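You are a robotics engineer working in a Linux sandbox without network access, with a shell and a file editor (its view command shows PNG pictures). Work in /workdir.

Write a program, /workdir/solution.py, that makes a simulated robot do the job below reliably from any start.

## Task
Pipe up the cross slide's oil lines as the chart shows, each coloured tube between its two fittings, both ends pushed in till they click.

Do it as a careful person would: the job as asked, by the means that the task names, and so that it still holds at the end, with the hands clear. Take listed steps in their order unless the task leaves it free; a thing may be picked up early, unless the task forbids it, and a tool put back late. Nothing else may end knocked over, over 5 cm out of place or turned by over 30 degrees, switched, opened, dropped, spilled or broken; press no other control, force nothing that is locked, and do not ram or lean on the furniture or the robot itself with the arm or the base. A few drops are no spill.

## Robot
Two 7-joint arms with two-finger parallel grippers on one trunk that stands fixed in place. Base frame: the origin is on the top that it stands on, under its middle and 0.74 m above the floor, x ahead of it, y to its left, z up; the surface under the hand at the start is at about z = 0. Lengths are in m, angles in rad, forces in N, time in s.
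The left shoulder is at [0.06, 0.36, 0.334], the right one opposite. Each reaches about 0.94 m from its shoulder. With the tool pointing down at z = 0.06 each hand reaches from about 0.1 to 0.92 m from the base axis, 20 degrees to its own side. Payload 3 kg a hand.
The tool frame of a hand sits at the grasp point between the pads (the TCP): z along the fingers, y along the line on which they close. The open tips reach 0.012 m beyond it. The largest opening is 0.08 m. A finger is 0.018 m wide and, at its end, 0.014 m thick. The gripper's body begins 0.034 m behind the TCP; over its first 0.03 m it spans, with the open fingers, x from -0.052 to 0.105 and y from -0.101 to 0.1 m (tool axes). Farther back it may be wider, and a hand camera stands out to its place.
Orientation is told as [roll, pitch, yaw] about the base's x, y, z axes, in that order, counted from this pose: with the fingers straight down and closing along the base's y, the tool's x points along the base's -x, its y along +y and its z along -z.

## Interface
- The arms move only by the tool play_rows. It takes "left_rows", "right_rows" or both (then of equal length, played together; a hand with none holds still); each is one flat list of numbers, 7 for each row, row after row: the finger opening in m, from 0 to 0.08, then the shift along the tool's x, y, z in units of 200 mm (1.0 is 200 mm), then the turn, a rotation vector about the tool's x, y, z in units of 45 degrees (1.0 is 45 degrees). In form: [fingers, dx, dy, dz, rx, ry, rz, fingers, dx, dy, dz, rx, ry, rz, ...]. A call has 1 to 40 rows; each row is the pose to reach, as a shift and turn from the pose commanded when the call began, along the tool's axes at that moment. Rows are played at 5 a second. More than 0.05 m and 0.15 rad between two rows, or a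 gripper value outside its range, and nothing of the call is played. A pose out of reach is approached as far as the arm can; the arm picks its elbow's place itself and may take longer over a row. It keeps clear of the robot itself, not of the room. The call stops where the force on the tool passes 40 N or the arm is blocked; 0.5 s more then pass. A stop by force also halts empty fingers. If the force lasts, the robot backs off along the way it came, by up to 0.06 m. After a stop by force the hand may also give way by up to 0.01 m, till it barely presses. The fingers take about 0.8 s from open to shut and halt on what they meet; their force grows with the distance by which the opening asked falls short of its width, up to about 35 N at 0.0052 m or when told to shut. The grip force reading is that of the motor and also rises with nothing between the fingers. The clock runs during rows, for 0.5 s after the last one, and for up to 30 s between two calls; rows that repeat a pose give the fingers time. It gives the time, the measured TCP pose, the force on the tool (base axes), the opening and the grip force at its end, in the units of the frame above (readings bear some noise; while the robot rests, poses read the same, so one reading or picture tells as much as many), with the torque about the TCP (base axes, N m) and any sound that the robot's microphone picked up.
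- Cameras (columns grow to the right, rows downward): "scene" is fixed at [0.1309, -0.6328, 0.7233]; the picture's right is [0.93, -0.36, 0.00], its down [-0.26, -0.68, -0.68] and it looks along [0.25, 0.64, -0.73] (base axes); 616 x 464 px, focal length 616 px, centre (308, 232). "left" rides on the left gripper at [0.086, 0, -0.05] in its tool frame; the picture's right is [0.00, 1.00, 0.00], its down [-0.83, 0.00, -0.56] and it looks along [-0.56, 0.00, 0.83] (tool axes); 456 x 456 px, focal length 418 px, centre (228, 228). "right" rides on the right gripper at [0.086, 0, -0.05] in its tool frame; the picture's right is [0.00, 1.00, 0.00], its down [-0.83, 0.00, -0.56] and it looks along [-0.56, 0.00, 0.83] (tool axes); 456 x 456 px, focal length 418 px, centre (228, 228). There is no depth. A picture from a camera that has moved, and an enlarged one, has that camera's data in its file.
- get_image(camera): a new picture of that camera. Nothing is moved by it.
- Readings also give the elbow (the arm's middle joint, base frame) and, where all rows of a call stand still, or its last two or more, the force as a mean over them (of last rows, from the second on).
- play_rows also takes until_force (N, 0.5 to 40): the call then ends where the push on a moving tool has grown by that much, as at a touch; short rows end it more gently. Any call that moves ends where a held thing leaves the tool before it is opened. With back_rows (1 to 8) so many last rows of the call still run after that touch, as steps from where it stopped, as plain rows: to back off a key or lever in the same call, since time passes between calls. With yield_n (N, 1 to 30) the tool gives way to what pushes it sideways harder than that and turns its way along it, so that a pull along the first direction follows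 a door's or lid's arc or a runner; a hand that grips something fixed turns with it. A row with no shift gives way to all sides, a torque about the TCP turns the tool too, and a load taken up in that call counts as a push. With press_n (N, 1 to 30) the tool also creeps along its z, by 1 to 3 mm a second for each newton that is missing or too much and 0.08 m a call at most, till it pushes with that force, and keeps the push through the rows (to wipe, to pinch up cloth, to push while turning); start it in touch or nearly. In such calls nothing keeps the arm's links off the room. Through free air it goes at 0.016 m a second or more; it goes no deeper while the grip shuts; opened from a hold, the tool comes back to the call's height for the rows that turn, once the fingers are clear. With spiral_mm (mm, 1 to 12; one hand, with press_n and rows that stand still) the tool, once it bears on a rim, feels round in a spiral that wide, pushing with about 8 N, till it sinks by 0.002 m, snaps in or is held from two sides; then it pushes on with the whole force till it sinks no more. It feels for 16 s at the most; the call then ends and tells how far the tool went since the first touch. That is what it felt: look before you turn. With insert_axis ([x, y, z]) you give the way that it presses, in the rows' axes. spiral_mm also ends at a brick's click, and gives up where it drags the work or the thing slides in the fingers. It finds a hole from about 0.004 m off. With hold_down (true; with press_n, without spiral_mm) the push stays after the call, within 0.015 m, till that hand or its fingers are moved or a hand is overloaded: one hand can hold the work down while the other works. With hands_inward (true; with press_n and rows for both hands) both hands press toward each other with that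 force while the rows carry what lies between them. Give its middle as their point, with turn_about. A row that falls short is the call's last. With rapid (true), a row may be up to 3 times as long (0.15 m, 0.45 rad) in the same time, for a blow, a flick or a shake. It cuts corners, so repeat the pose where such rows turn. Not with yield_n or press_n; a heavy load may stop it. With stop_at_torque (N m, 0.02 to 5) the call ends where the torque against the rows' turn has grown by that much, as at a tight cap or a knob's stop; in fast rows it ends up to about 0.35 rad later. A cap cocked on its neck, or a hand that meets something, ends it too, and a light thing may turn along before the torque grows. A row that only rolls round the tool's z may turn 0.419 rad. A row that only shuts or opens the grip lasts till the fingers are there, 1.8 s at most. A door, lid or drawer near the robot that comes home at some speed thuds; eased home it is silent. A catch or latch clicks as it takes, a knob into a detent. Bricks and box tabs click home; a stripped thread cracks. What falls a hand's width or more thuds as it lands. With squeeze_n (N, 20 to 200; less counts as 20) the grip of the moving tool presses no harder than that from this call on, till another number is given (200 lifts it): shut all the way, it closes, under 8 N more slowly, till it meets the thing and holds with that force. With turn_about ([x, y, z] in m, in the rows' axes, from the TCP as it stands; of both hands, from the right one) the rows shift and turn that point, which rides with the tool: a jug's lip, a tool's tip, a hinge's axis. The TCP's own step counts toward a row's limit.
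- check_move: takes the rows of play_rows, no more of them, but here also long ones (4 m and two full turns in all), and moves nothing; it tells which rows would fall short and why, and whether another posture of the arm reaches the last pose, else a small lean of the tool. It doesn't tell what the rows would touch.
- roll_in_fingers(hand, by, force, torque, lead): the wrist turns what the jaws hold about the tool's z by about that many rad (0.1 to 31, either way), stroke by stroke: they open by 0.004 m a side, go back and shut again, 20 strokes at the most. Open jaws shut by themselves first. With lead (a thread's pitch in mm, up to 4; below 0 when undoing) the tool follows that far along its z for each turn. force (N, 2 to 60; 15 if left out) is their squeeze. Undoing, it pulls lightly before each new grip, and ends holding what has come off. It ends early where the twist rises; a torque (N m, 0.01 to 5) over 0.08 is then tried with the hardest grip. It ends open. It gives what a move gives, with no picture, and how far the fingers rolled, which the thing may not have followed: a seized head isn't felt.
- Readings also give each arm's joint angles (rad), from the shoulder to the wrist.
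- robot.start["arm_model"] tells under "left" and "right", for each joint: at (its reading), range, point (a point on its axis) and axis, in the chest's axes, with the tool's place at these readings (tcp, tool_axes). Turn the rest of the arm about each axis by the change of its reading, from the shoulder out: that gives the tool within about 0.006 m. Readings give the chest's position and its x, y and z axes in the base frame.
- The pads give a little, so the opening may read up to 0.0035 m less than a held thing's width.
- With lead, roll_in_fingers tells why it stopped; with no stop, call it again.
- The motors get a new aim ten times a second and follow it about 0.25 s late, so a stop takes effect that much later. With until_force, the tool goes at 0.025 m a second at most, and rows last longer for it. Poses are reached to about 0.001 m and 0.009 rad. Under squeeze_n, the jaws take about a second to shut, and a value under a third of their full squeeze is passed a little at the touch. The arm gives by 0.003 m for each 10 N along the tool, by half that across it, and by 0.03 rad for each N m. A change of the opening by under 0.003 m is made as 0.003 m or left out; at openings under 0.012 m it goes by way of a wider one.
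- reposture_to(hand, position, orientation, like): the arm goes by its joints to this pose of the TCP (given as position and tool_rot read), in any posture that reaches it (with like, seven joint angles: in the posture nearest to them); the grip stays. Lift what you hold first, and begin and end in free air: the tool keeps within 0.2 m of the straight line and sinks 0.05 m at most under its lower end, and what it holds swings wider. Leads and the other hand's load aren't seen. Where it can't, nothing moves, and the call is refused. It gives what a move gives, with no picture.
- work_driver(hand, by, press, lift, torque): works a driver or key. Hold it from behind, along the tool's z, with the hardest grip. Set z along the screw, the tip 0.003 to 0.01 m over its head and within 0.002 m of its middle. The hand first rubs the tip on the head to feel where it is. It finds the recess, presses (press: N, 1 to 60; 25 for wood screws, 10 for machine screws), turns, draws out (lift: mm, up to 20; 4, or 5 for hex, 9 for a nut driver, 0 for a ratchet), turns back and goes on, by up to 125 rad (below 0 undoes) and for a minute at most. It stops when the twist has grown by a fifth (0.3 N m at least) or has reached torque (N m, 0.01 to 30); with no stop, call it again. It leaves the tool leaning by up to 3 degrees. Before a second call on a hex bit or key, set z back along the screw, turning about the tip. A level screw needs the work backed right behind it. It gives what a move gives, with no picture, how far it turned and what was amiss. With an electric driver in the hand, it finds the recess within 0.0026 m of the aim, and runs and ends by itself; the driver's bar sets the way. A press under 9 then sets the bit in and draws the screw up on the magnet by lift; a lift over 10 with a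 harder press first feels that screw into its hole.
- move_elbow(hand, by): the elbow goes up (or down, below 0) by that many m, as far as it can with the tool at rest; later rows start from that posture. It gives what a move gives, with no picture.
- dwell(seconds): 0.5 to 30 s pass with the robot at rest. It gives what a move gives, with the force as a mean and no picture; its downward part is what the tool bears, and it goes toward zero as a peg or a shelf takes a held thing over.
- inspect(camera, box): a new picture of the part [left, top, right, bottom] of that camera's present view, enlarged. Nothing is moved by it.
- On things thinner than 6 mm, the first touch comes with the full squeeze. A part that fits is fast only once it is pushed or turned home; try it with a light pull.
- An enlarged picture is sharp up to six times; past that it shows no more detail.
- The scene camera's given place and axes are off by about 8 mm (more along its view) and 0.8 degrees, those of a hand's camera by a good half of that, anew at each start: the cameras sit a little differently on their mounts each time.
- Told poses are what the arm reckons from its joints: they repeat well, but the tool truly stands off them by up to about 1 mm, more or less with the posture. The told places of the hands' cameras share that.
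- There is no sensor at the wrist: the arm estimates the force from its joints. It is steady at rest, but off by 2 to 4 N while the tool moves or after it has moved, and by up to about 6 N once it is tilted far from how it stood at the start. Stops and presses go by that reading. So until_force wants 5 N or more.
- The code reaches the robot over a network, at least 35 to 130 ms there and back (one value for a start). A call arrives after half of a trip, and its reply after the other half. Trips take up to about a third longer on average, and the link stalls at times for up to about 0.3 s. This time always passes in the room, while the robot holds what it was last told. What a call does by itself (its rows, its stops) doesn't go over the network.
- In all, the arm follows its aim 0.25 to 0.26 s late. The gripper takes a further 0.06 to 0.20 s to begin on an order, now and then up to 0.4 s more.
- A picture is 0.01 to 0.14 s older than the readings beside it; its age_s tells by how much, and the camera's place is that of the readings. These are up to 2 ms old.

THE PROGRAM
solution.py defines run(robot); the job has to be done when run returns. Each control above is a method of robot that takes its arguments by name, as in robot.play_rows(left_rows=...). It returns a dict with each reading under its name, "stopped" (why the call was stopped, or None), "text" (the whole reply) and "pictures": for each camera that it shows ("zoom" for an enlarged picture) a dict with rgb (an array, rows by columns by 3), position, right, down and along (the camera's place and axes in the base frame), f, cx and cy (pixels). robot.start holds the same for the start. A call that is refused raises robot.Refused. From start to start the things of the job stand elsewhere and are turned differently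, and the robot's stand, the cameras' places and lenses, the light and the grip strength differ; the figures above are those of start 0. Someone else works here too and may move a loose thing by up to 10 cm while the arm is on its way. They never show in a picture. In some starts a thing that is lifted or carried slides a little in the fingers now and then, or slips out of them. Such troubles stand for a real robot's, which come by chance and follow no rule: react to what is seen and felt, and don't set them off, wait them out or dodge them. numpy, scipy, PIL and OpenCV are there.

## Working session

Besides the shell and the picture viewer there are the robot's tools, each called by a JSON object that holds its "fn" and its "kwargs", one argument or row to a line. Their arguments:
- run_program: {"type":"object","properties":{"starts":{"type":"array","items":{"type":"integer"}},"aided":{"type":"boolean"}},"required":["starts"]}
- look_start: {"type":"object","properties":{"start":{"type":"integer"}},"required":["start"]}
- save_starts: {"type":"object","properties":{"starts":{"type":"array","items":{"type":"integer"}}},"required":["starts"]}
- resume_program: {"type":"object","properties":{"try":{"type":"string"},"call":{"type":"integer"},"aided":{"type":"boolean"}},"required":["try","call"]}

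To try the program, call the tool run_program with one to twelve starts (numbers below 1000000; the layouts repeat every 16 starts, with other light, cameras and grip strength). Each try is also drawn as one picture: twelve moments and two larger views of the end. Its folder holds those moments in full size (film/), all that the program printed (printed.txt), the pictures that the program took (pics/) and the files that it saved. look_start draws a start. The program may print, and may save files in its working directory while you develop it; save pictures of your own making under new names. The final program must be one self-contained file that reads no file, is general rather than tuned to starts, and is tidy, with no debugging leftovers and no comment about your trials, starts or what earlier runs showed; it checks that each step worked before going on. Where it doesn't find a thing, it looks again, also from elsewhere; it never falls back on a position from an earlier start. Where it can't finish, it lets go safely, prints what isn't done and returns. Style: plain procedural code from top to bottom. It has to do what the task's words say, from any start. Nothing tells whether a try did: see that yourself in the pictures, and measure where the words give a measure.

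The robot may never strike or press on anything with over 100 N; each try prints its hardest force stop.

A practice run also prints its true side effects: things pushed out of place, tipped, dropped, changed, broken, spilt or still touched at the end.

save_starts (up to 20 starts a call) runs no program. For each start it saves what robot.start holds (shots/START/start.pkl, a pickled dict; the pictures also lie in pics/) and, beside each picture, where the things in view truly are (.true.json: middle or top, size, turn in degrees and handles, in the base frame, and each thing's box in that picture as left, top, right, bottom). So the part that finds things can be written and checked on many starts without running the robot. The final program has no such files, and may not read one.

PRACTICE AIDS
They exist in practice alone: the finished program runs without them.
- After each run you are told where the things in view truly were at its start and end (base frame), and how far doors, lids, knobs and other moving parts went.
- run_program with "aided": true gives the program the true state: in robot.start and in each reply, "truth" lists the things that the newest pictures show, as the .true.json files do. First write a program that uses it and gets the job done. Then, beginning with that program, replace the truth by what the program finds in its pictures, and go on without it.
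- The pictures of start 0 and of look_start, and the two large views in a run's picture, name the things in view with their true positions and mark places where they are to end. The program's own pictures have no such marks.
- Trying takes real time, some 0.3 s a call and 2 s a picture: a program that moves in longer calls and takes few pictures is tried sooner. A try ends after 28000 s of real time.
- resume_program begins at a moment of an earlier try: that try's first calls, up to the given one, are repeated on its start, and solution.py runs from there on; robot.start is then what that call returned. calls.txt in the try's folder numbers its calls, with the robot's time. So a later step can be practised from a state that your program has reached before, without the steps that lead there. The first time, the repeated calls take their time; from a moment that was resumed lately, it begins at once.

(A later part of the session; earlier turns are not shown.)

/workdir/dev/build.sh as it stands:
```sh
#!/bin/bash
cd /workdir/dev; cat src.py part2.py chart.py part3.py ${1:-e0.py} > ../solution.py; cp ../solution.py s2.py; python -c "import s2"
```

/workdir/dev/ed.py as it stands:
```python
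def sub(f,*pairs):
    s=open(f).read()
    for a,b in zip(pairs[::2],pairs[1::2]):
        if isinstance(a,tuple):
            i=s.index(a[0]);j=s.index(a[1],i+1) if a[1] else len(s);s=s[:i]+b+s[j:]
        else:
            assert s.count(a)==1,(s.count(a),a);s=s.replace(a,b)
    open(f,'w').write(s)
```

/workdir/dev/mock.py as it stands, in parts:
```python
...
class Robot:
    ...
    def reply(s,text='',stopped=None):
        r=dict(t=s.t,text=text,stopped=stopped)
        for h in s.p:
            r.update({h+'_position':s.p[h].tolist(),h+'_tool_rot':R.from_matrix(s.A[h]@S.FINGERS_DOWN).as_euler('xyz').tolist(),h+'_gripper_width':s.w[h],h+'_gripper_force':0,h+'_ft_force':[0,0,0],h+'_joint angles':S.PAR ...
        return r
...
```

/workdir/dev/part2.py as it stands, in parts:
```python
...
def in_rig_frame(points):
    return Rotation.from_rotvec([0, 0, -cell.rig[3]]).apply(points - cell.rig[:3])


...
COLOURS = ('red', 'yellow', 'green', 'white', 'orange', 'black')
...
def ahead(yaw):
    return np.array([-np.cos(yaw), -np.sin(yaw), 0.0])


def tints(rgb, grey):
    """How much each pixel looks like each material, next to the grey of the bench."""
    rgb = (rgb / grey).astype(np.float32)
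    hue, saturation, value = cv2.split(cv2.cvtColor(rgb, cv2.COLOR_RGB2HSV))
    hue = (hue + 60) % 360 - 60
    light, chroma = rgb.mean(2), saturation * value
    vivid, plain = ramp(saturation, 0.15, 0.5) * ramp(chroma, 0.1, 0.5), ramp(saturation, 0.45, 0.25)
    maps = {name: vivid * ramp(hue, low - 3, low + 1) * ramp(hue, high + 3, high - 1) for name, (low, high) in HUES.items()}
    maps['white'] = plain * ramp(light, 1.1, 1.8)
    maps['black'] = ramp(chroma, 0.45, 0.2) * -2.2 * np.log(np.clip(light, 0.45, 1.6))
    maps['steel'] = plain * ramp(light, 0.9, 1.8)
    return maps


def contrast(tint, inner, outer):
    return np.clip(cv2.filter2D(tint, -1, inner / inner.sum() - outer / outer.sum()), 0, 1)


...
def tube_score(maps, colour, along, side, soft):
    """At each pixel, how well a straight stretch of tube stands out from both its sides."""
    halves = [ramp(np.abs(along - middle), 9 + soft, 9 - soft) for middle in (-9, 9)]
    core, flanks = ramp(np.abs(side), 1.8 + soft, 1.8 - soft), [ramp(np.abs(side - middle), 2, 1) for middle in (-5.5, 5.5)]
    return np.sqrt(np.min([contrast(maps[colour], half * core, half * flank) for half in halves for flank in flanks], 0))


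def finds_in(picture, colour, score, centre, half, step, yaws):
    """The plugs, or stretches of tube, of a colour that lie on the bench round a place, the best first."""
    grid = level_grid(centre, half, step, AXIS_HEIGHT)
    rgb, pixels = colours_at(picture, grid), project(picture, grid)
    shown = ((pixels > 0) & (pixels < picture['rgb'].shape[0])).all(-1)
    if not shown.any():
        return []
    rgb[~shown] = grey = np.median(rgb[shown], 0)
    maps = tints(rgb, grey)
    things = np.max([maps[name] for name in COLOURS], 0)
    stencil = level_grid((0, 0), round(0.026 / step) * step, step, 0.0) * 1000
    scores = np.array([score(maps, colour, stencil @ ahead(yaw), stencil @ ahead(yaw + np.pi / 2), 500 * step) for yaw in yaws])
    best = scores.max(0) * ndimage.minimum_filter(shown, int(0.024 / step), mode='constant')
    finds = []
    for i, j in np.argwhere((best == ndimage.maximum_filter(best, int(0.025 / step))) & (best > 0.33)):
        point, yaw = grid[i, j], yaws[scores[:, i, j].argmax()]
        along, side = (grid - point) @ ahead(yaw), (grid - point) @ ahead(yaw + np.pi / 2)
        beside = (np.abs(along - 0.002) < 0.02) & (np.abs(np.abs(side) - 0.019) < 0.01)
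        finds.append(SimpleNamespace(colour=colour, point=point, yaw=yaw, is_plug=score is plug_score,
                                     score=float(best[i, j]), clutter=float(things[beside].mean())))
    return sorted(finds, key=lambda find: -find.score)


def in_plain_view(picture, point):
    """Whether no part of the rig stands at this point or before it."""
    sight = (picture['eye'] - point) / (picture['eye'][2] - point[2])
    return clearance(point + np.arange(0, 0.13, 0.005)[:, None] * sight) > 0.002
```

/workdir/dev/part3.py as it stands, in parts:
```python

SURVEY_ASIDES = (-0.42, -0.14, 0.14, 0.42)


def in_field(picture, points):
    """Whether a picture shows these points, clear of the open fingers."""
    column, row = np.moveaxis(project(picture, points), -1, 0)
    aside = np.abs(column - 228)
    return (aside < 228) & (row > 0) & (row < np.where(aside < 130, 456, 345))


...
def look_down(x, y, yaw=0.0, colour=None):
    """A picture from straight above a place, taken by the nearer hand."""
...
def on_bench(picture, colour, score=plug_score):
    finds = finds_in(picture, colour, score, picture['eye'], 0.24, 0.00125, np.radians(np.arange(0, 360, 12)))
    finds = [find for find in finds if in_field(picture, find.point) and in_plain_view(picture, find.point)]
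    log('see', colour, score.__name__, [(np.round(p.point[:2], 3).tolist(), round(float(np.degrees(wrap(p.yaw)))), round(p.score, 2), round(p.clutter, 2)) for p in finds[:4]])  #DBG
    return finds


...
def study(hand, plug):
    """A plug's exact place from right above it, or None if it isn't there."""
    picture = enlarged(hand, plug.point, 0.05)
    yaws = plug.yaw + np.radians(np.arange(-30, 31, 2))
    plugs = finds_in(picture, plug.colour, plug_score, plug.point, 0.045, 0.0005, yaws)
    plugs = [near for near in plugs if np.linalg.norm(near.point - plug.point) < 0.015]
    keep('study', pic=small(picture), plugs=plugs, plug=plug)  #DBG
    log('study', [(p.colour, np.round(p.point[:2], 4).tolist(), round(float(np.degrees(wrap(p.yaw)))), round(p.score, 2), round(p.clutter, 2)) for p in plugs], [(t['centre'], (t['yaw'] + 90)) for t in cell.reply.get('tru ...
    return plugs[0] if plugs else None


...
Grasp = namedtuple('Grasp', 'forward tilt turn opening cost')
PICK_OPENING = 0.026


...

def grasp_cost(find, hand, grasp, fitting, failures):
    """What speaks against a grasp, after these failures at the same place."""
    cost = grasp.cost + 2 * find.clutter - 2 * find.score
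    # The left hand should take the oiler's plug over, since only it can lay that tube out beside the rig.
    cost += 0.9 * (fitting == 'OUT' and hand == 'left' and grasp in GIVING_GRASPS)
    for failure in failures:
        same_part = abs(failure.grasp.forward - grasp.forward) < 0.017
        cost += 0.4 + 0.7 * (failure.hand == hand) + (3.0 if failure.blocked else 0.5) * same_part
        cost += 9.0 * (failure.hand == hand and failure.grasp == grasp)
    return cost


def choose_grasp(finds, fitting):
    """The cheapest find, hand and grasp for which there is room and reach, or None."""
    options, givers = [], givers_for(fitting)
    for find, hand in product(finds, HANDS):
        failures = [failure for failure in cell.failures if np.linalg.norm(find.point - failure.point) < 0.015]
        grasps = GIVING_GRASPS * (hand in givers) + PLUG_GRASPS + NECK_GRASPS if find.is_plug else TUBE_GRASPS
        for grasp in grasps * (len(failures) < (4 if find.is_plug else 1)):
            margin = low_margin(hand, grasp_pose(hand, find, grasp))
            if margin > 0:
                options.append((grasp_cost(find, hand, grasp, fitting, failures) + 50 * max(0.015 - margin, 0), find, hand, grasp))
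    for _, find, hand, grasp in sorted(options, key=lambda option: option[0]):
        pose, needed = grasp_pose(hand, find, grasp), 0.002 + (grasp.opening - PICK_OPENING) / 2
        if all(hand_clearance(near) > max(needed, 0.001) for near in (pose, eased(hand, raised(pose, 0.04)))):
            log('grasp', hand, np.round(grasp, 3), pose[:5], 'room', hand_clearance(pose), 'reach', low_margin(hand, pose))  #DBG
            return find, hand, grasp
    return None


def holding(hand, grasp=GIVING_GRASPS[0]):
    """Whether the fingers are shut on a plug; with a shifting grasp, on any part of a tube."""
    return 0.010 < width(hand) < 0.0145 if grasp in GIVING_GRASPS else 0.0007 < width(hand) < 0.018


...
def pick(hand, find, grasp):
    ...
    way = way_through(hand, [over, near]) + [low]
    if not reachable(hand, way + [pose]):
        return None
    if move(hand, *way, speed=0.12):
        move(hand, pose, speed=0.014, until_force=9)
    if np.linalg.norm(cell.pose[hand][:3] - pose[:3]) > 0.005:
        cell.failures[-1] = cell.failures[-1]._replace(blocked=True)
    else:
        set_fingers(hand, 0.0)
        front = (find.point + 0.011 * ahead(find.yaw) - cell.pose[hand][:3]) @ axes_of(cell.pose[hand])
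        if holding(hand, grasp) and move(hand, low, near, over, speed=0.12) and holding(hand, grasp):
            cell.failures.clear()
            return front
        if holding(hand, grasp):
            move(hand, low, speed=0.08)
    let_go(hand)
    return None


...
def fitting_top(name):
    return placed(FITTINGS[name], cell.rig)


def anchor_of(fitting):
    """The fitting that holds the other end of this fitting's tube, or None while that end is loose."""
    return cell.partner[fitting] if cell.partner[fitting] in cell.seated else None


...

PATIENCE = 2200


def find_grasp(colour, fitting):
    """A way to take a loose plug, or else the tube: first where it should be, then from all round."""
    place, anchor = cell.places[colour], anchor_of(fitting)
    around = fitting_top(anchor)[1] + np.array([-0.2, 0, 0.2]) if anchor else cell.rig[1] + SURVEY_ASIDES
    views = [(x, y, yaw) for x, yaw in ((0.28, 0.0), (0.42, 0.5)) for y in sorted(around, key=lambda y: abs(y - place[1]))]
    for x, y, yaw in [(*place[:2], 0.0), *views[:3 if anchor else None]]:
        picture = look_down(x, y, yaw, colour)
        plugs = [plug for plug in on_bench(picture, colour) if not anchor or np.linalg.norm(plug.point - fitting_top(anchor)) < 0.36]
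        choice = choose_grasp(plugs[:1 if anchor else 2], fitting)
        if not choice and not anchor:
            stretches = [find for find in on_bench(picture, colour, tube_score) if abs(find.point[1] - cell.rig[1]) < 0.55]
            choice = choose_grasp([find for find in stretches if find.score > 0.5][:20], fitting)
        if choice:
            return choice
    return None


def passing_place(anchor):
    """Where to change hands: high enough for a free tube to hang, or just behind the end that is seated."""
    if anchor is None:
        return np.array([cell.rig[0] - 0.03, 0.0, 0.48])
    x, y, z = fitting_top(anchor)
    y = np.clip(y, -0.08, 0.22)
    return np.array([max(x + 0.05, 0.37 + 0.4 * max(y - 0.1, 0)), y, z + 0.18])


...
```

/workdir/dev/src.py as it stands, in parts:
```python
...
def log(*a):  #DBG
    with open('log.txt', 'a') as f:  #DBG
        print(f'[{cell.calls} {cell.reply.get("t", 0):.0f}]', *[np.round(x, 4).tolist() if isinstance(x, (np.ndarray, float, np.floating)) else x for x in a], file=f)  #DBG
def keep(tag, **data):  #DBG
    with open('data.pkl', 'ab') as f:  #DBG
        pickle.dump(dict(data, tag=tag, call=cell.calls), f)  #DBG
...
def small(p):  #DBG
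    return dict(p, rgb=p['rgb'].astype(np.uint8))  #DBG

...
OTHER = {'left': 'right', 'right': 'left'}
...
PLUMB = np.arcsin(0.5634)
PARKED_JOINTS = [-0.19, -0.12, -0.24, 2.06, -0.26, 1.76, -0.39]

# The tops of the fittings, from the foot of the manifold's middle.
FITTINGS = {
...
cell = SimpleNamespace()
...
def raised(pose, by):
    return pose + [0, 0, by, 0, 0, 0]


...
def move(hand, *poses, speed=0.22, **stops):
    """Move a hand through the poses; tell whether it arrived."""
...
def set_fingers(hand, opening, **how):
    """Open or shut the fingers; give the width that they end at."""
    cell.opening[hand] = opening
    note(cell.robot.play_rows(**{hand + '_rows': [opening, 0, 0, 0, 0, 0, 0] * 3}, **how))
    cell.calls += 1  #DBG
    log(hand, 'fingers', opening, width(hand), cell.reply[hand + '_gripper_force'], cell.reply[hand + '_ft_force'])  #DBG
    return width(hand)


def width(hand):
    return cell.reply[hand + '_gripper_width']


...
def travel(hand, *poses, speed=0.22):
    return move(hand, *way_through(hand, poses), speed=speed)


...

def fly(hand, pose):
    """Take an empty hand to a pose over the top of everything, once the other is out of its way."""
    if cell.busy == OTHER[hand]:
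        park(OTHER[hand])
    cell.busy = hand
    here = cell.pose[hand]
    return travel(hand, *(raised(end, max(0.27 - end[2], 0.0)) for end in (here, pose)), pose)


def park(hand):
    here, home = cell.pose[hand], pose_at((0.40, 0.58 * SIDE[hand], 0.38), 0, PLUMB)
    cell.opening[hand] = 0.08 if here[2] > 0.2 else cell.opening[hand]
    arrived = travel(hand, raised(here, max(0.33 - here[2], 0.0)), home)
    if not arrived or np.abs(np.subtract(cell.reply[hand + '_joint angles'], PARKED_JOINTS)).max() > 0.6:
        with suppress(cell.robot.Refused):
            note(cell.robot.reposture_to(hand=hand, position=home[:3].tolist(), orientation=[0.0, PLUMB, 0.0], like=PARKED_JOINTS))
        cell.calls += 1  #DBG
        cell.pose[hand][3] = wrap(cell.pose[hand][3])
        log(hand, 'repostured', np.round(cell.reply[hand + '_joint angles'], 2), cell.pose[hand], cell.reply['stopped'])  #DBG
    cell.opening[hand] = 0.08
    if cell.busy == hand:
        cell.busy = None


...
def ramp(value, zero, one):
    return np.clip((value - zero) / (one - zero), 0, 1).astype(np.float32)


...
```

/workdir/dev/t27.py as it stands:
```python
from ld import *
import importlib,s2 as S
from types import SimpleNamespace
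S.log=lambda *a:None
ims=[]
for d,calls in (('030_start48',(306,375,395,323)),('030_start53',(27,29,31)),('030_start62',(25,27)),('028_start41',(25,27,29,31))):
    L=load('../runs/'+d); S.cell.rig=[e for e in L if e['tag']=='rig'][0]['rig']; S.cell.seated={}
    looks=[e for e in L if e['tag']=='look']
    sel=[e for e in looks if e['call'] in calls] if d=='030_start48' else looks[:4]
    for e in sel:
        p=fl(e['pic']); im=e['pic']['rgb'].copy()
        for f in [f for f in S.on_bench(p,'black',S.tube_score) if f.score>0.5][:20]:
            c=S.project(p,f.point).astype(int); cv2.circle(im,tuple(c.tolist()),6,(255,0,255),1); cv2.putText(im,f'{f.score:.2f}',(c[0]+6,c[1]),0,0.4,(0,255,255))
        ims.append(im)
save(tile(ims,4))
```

View /workdir/dev/m.png

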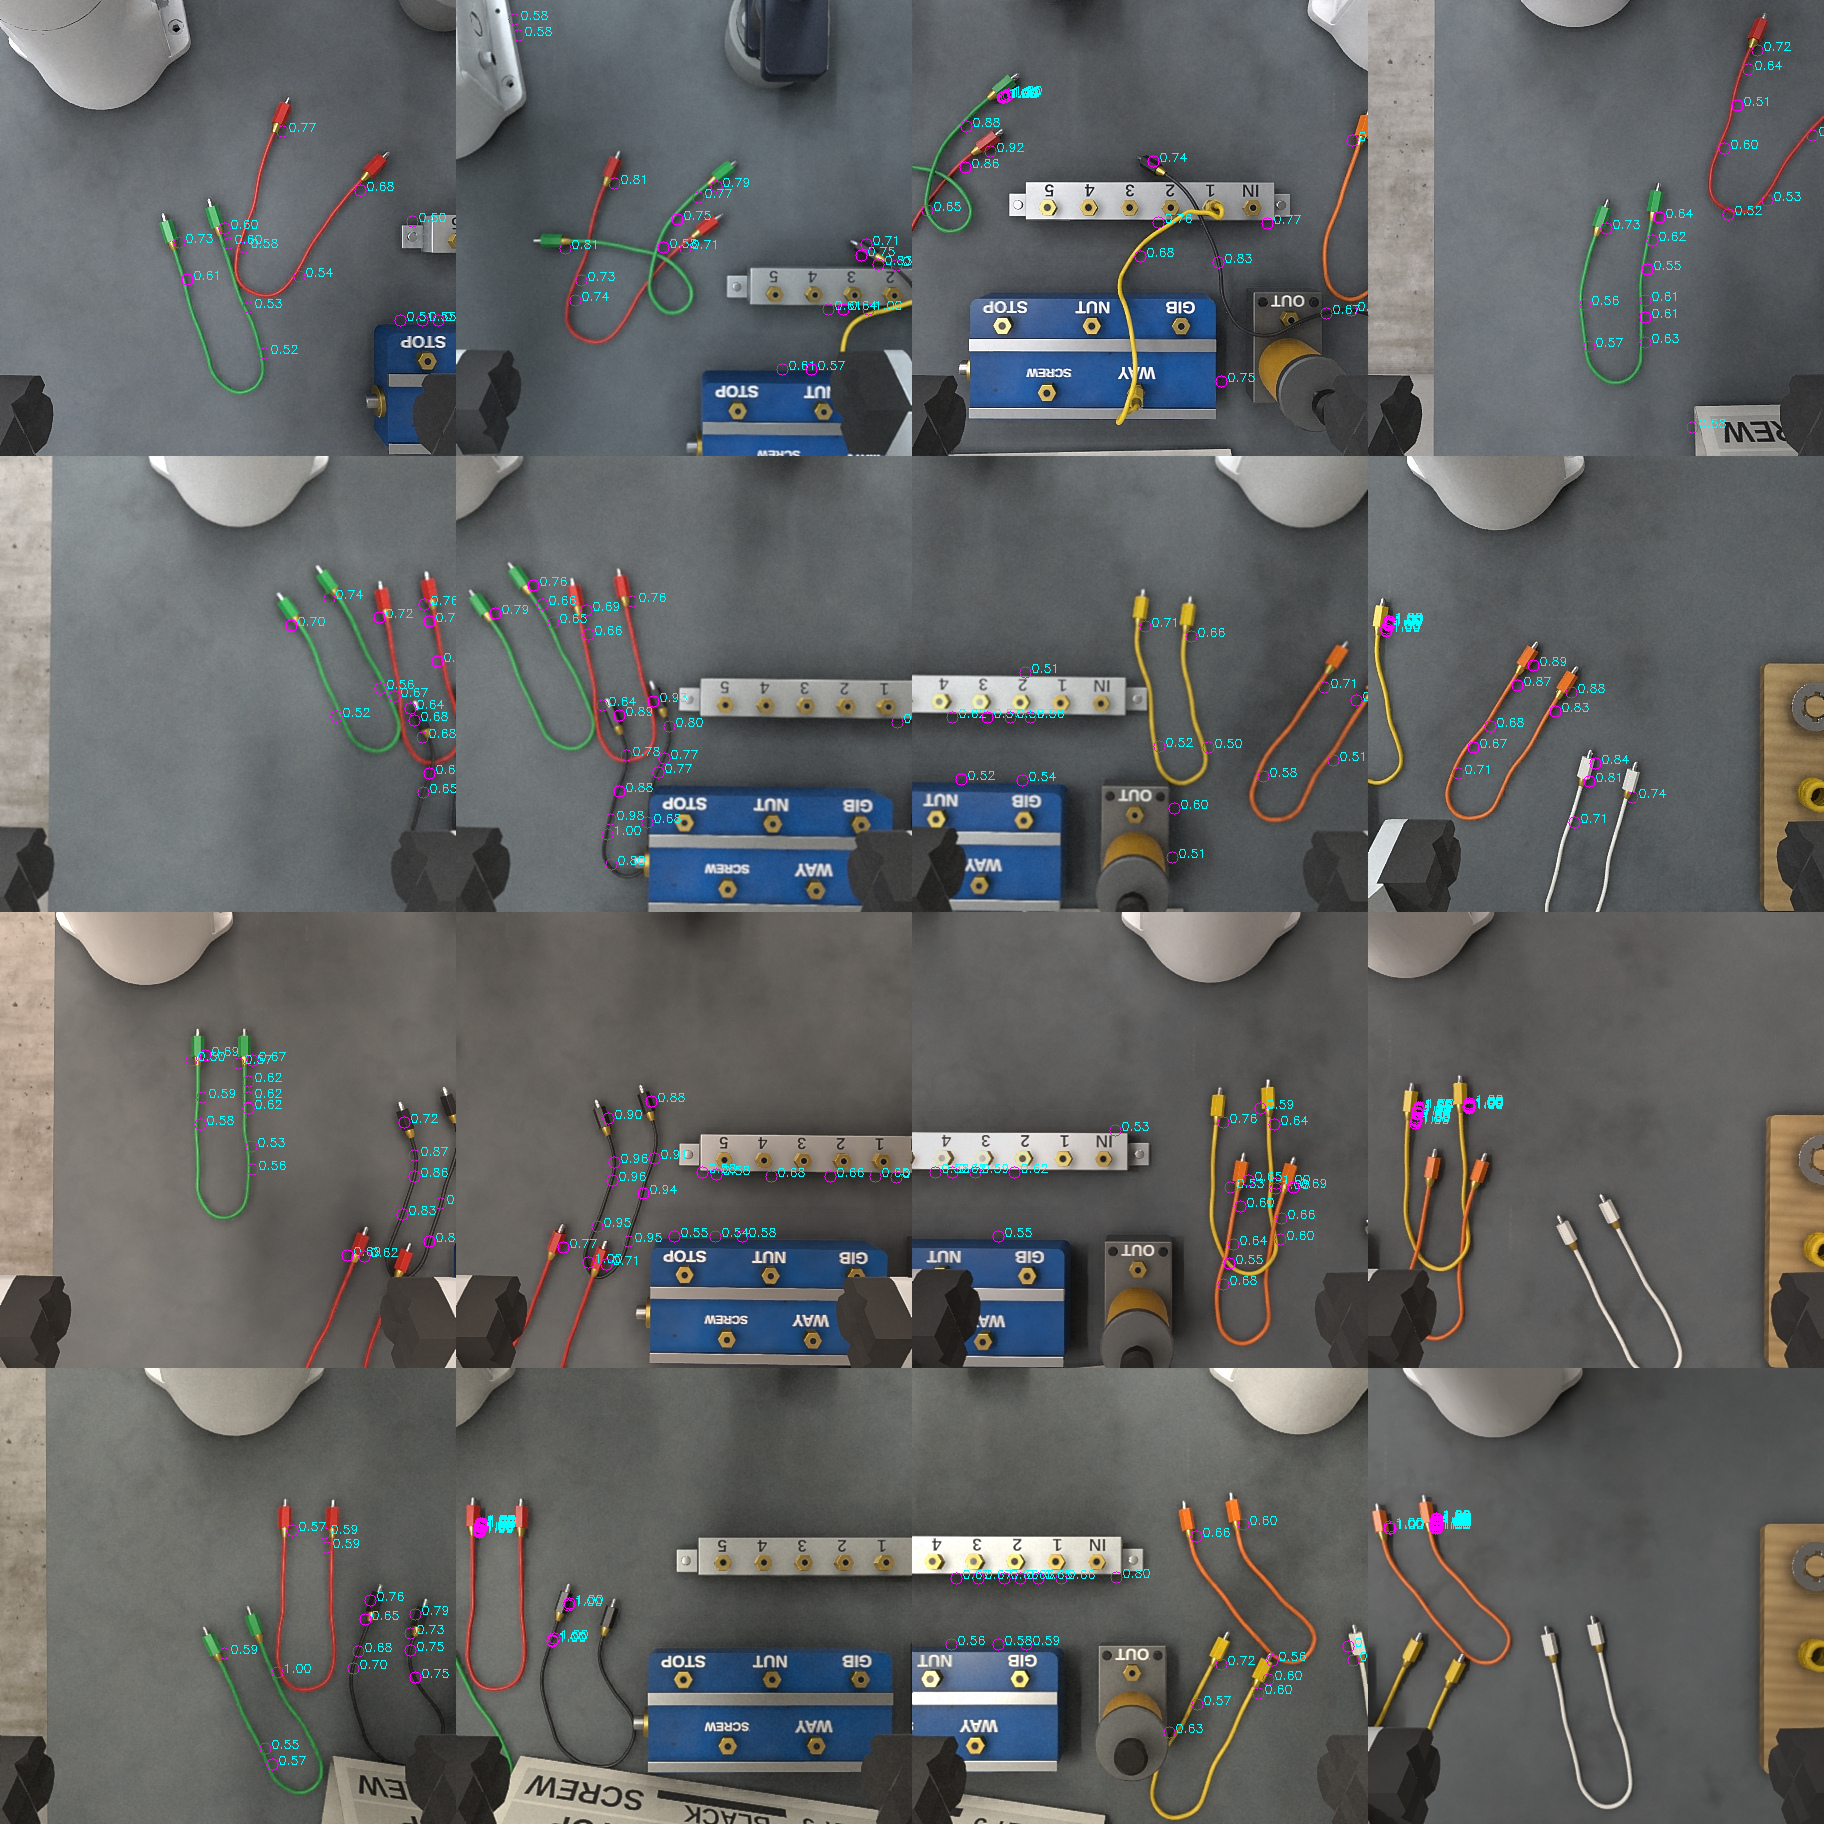

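```bash
cd /workdir/dev; cat > p6.py <<'E'
from ed import sub
sub('src.py',
('def fly(hand, pose):','def park(hand):'),
'''def fly(hand, pose):
    """Take an empty hand to a pose over the top of everything, once the other is out of its way."""
    def arrives():
        cell.busy, cell.opening[hand], here = hand, opening, cell.pose[hand]
        return travel(hand, *(raised(end, max(0.27 - end[2], 0.0)) for end in (here, pose)), pose)

    opening = cell.opening[hand]
    if cell.busy == OTHER[hand]:
        park(OTHER[hand])
    if arrives():
        return True
    park(hand)
    return arrives()


''',
'''def park(hand):
''','''def park(hand):
    """Take a hand out of the way, and bring its arm back to the usual posture."""
''',
'''def width(hand):''',
'''def shut(hand):
    """Shut the fingers, at first gently; open them again if one of them bears on something fixed."""
    set_fingers(hand, 0.0, squeeze_n=20)
    free = not cell.reply['stopped'] and np.linalg.norm(cell.reply[hand + '_ft_force']) < 20
    set_fingers(hand, 0.0 if free else PICK_OPENING, squeeze_n=200)


def width(hand):''',
'''PARKED_JOINTS = [-0.19, -0.12, -0.24, 2.06, -0.26, 1.76, -0.39]
''','''PARKED_JOINTS = [-0.19, -0.12, -0.24, 2.06, -0.26, 1.76, -0.39]
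PICK_OPENING = 0.026
''',
'''    """Open or shut the fingers; give the width that they end at."""
''','',
'''    return width(hand)


def shut''','''

def shut''',
)
sub('part2.py',
'''    return np.sqrt(np.min([contrast(maps[colour], half * core, half * flank) for half in halves for flank in flanks], 0))
''','''    score = np.sqrt(np.min([contrast(maps[colour], half * core, half * flank) for half in halves for flank in flanks], 0))
    if colour == 'black':  # the shadow of a bright thing is no tube
        strip = sum(halves) * ramp(np.abs(side), 12, 10)
        score *= ramp(cv2.filter2D(maps['bright'], -1, strip / strip.sum()), 0.05, 0.01)
    return score
''',
'''    maps['steel'] =''','''    maps['bright'] = np.max(list(maps.values()), 0)
    maps['black'] = ramp(chroma, 0.45, 0.2) * -2.2 * np.log(np.clip(light, 0.45, 1.6))
    maps['steel'] =''',
'''    maps['black'] = ramp(chroma, 0.45, 0.2) * -2.2 * np.log(np.clip(light, 0.45, 1.6))
    maps['bright']''','''    maps['bright']''',
'''    things = np.max([maps[name] for name in COLOURS], 0)
''','''    things = (maps['bright'] > 0.3) | (maps['black'] > 1.0)
    bulk = 0.15 * things + 0.85 * ndimage.binary_opening(things, np.ones((int(0.0065 / step),) * 2))
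''',
('''        point, yaw = grid[i, j], yaws''','''    return sorted(finds'''),
'''        near = np.linalg.norm(grid - grid[i, j], axis=2) < 0.09
        finds.append(SimpleNamespace(
            colour=colour, point=grid[i, j], yaw=yaws[scores[:, i, j].argmax()], score=float(best[i, j]), is_plug=score is plug_score,
            own=grid[near & (maps[colour] > 0.4)], things=grid[near & things], bulk=bulk[near & things] * step ** 2))
''',
)
sub('part3.py',
'''PICK_OPENING = 0.026
''','',
'''    finds = [find for find in finds if in_field(picture, find.point) and in_plain_view(picture, find.point)]
''','''    finds = [find for find in finds if in_field(picture, find.point) and in_plain_view(picture, find.point)]
    finds = [find for find in finds if in_rig_frame(find.point)[1] > BENCH_END]
''',
'''SURVEY_ASIDES = (-0.42, -0.14, 0.14, 0.42)
''','''# ---------------------------------------------------------------- looking over the bench

SURVEY_ASIDES = (-0.42, -0.14, 0.14, 0.42)
BENCH_END = -0.6
PLAIN_SCORE = 0.45
''',
'round(p.score, 2), round(p.clutter, 2)) for p in finds[:4]','round(p.score, 2)) for p in finds[:4]',
'round(p.score, 2), round(p.clutter, 2)) for p in plugs]','round(p.score, 2)) for p in plugs]',
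'''if np.linalg.norm(near.point - plug.point) < 0.015]''','''if near.score > PLAIN_SCORE and np.linalg.norm(near.point - plug.point) < 0.015]''',
'''    keep('study', pic=small(picture), plugs=plugs, plug=plug)  #DBG''','''    keep('study', pic=small(picture), plugs=[SimpleNamespace(point=p.point, yaw=p.yaw, score=p.score) for p in plugs], plug=plug)  #DBG''',
('def grasp_cost(','''    # The left hand should'''),
'''def hindrance(find, grasp):
    """What the picture shows against a grasp: things under the fingers, or no tube between them."""
    def offsets(points):
        gaps, yaw = points - find.point - grasp.forward * ahead(find.yaw), find.yaw + grasp.turn
        return np.abs(gaps @ ahead(yaw)), np.abs(gaps @ ahead(yaw + np.pi / 2))

    along, side = offsets(find.things)
    under = (along < 0.010) & (np.abs(side - grasp.opening / 2 - 0.007) < 0.007)
    missed = grasp.forward < -0.02 and not (np.hypot(*offsets(find.own)) < 0.005).any()
    return min(find.bulk[under].sum() / 2e-5, 3.5) + 5.0 * missed


def grasp_cost(find, hand, grasp, fitting, failures):
    """What speaks against a grasp, after these failures at the same place."""
    cost = grasp.cost + hindrance(find, grasp) - 2 * find.score
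''',
'''        for grasp in grasps * (len(failures) < (4 if find.is_plug else 1)):''',
'''        for grasp in grasps * (len(failures) < (4 if find.is_plug and find.score > PLAIN_SCORE else 1)):''',
'''            log('grasp', hand, np.round(grasp, 3), pose[:5], 'room',''','''            log('grasp', hand, np.round(grasp, 3), pose[:5], 'hind', hindrance(find, grasp), 'room',''',
'''        set_fingers(hand, 0.0)
        front =''','''        shut(hand)
        front =''',
'''        if holding(hand, grasp):
            move(hand, low, speed=0.08)
''','''        if cell.pose[hand][2] > low[2] and width(hand) > 0.0007:
            move(hand, low, speed=0.08)
''',
('def find_grasp(','def passing_place('),
'''def find_grasp(colour, fitting):
    """A way to take a loose plug, looked for where it should be and then from all round; or else to take the tube."""
    place, anchor = cell.places[colour], anchor_of(fitting)
    around = fitting_top(anchor)[1] + np.array([-0.2, 0, 0.2]) if anchor else cell.rig[1] + SURVEY_ASIDES
    views = [(x, y, yaw) for x, yaw in ((0.28, 0.0), (0.42, 0.5)) for y in sorted(around, key=lambda y: abs(y - place[1]))]
    doubtful = []
    for count, (x, y, yaw) in enumerate([(*place[:2], 0.0), *views[:3 if anchor else None]]):
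        picture = look_down(x, y, yaw, colour)
        plugs = [plug for plug in on_bench(picture, colour) if not anchor or np.linalg.norm(plug.point - fitting_top(anchor)) < 0.36]
        plugs = plugs[:1 if anchor else 2]
        choice = choose_grasp([plug for plug in plugs if plug.score > PLAIN_SCORE], fitting)
        if not choice:
            doubtful += plugs if anchor else plugs + [find for find in on_bench(picture, colour, tube_score) if find.score > 0.5][:12]
            choice = choose_grasp(doubtful, fitting) if count >= len(around) else None
        if choice:
            return choice
    return None


''',
'PATIENCE = 2200','PATIENCE = 3200',
)
E
python p6.py && ./build.sh && python t27.py; grep -n "set_fingers" ../solution.py
```

```text
126:def set_fingers(hand, opening, **how):
135:    set_fingers(hand, 0.0, squeeze_n=20)
137:    set_fingers(hand, 0.0 if free else PICK_OPENING, squeeze_n=200)
771:    set_fingers(hand, PICK_OPENING)
922:        set_fingers(taker, 0.0)
924:        set_fingers(taker, 0.04)
928:    set_fingers(giver, PICK_OPENING)
977:    set_fingers(hand, PICK_OPENING)
981:    set_fingers(hand, 0.07 if clearance(spread, fitting) > 0.008 else 0.04)
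1035:        set_fingers(hand, 0.0 if holding(hand) and not cell.reply['stopped'] else PICK_OPENING, squeeze_n=200)
```

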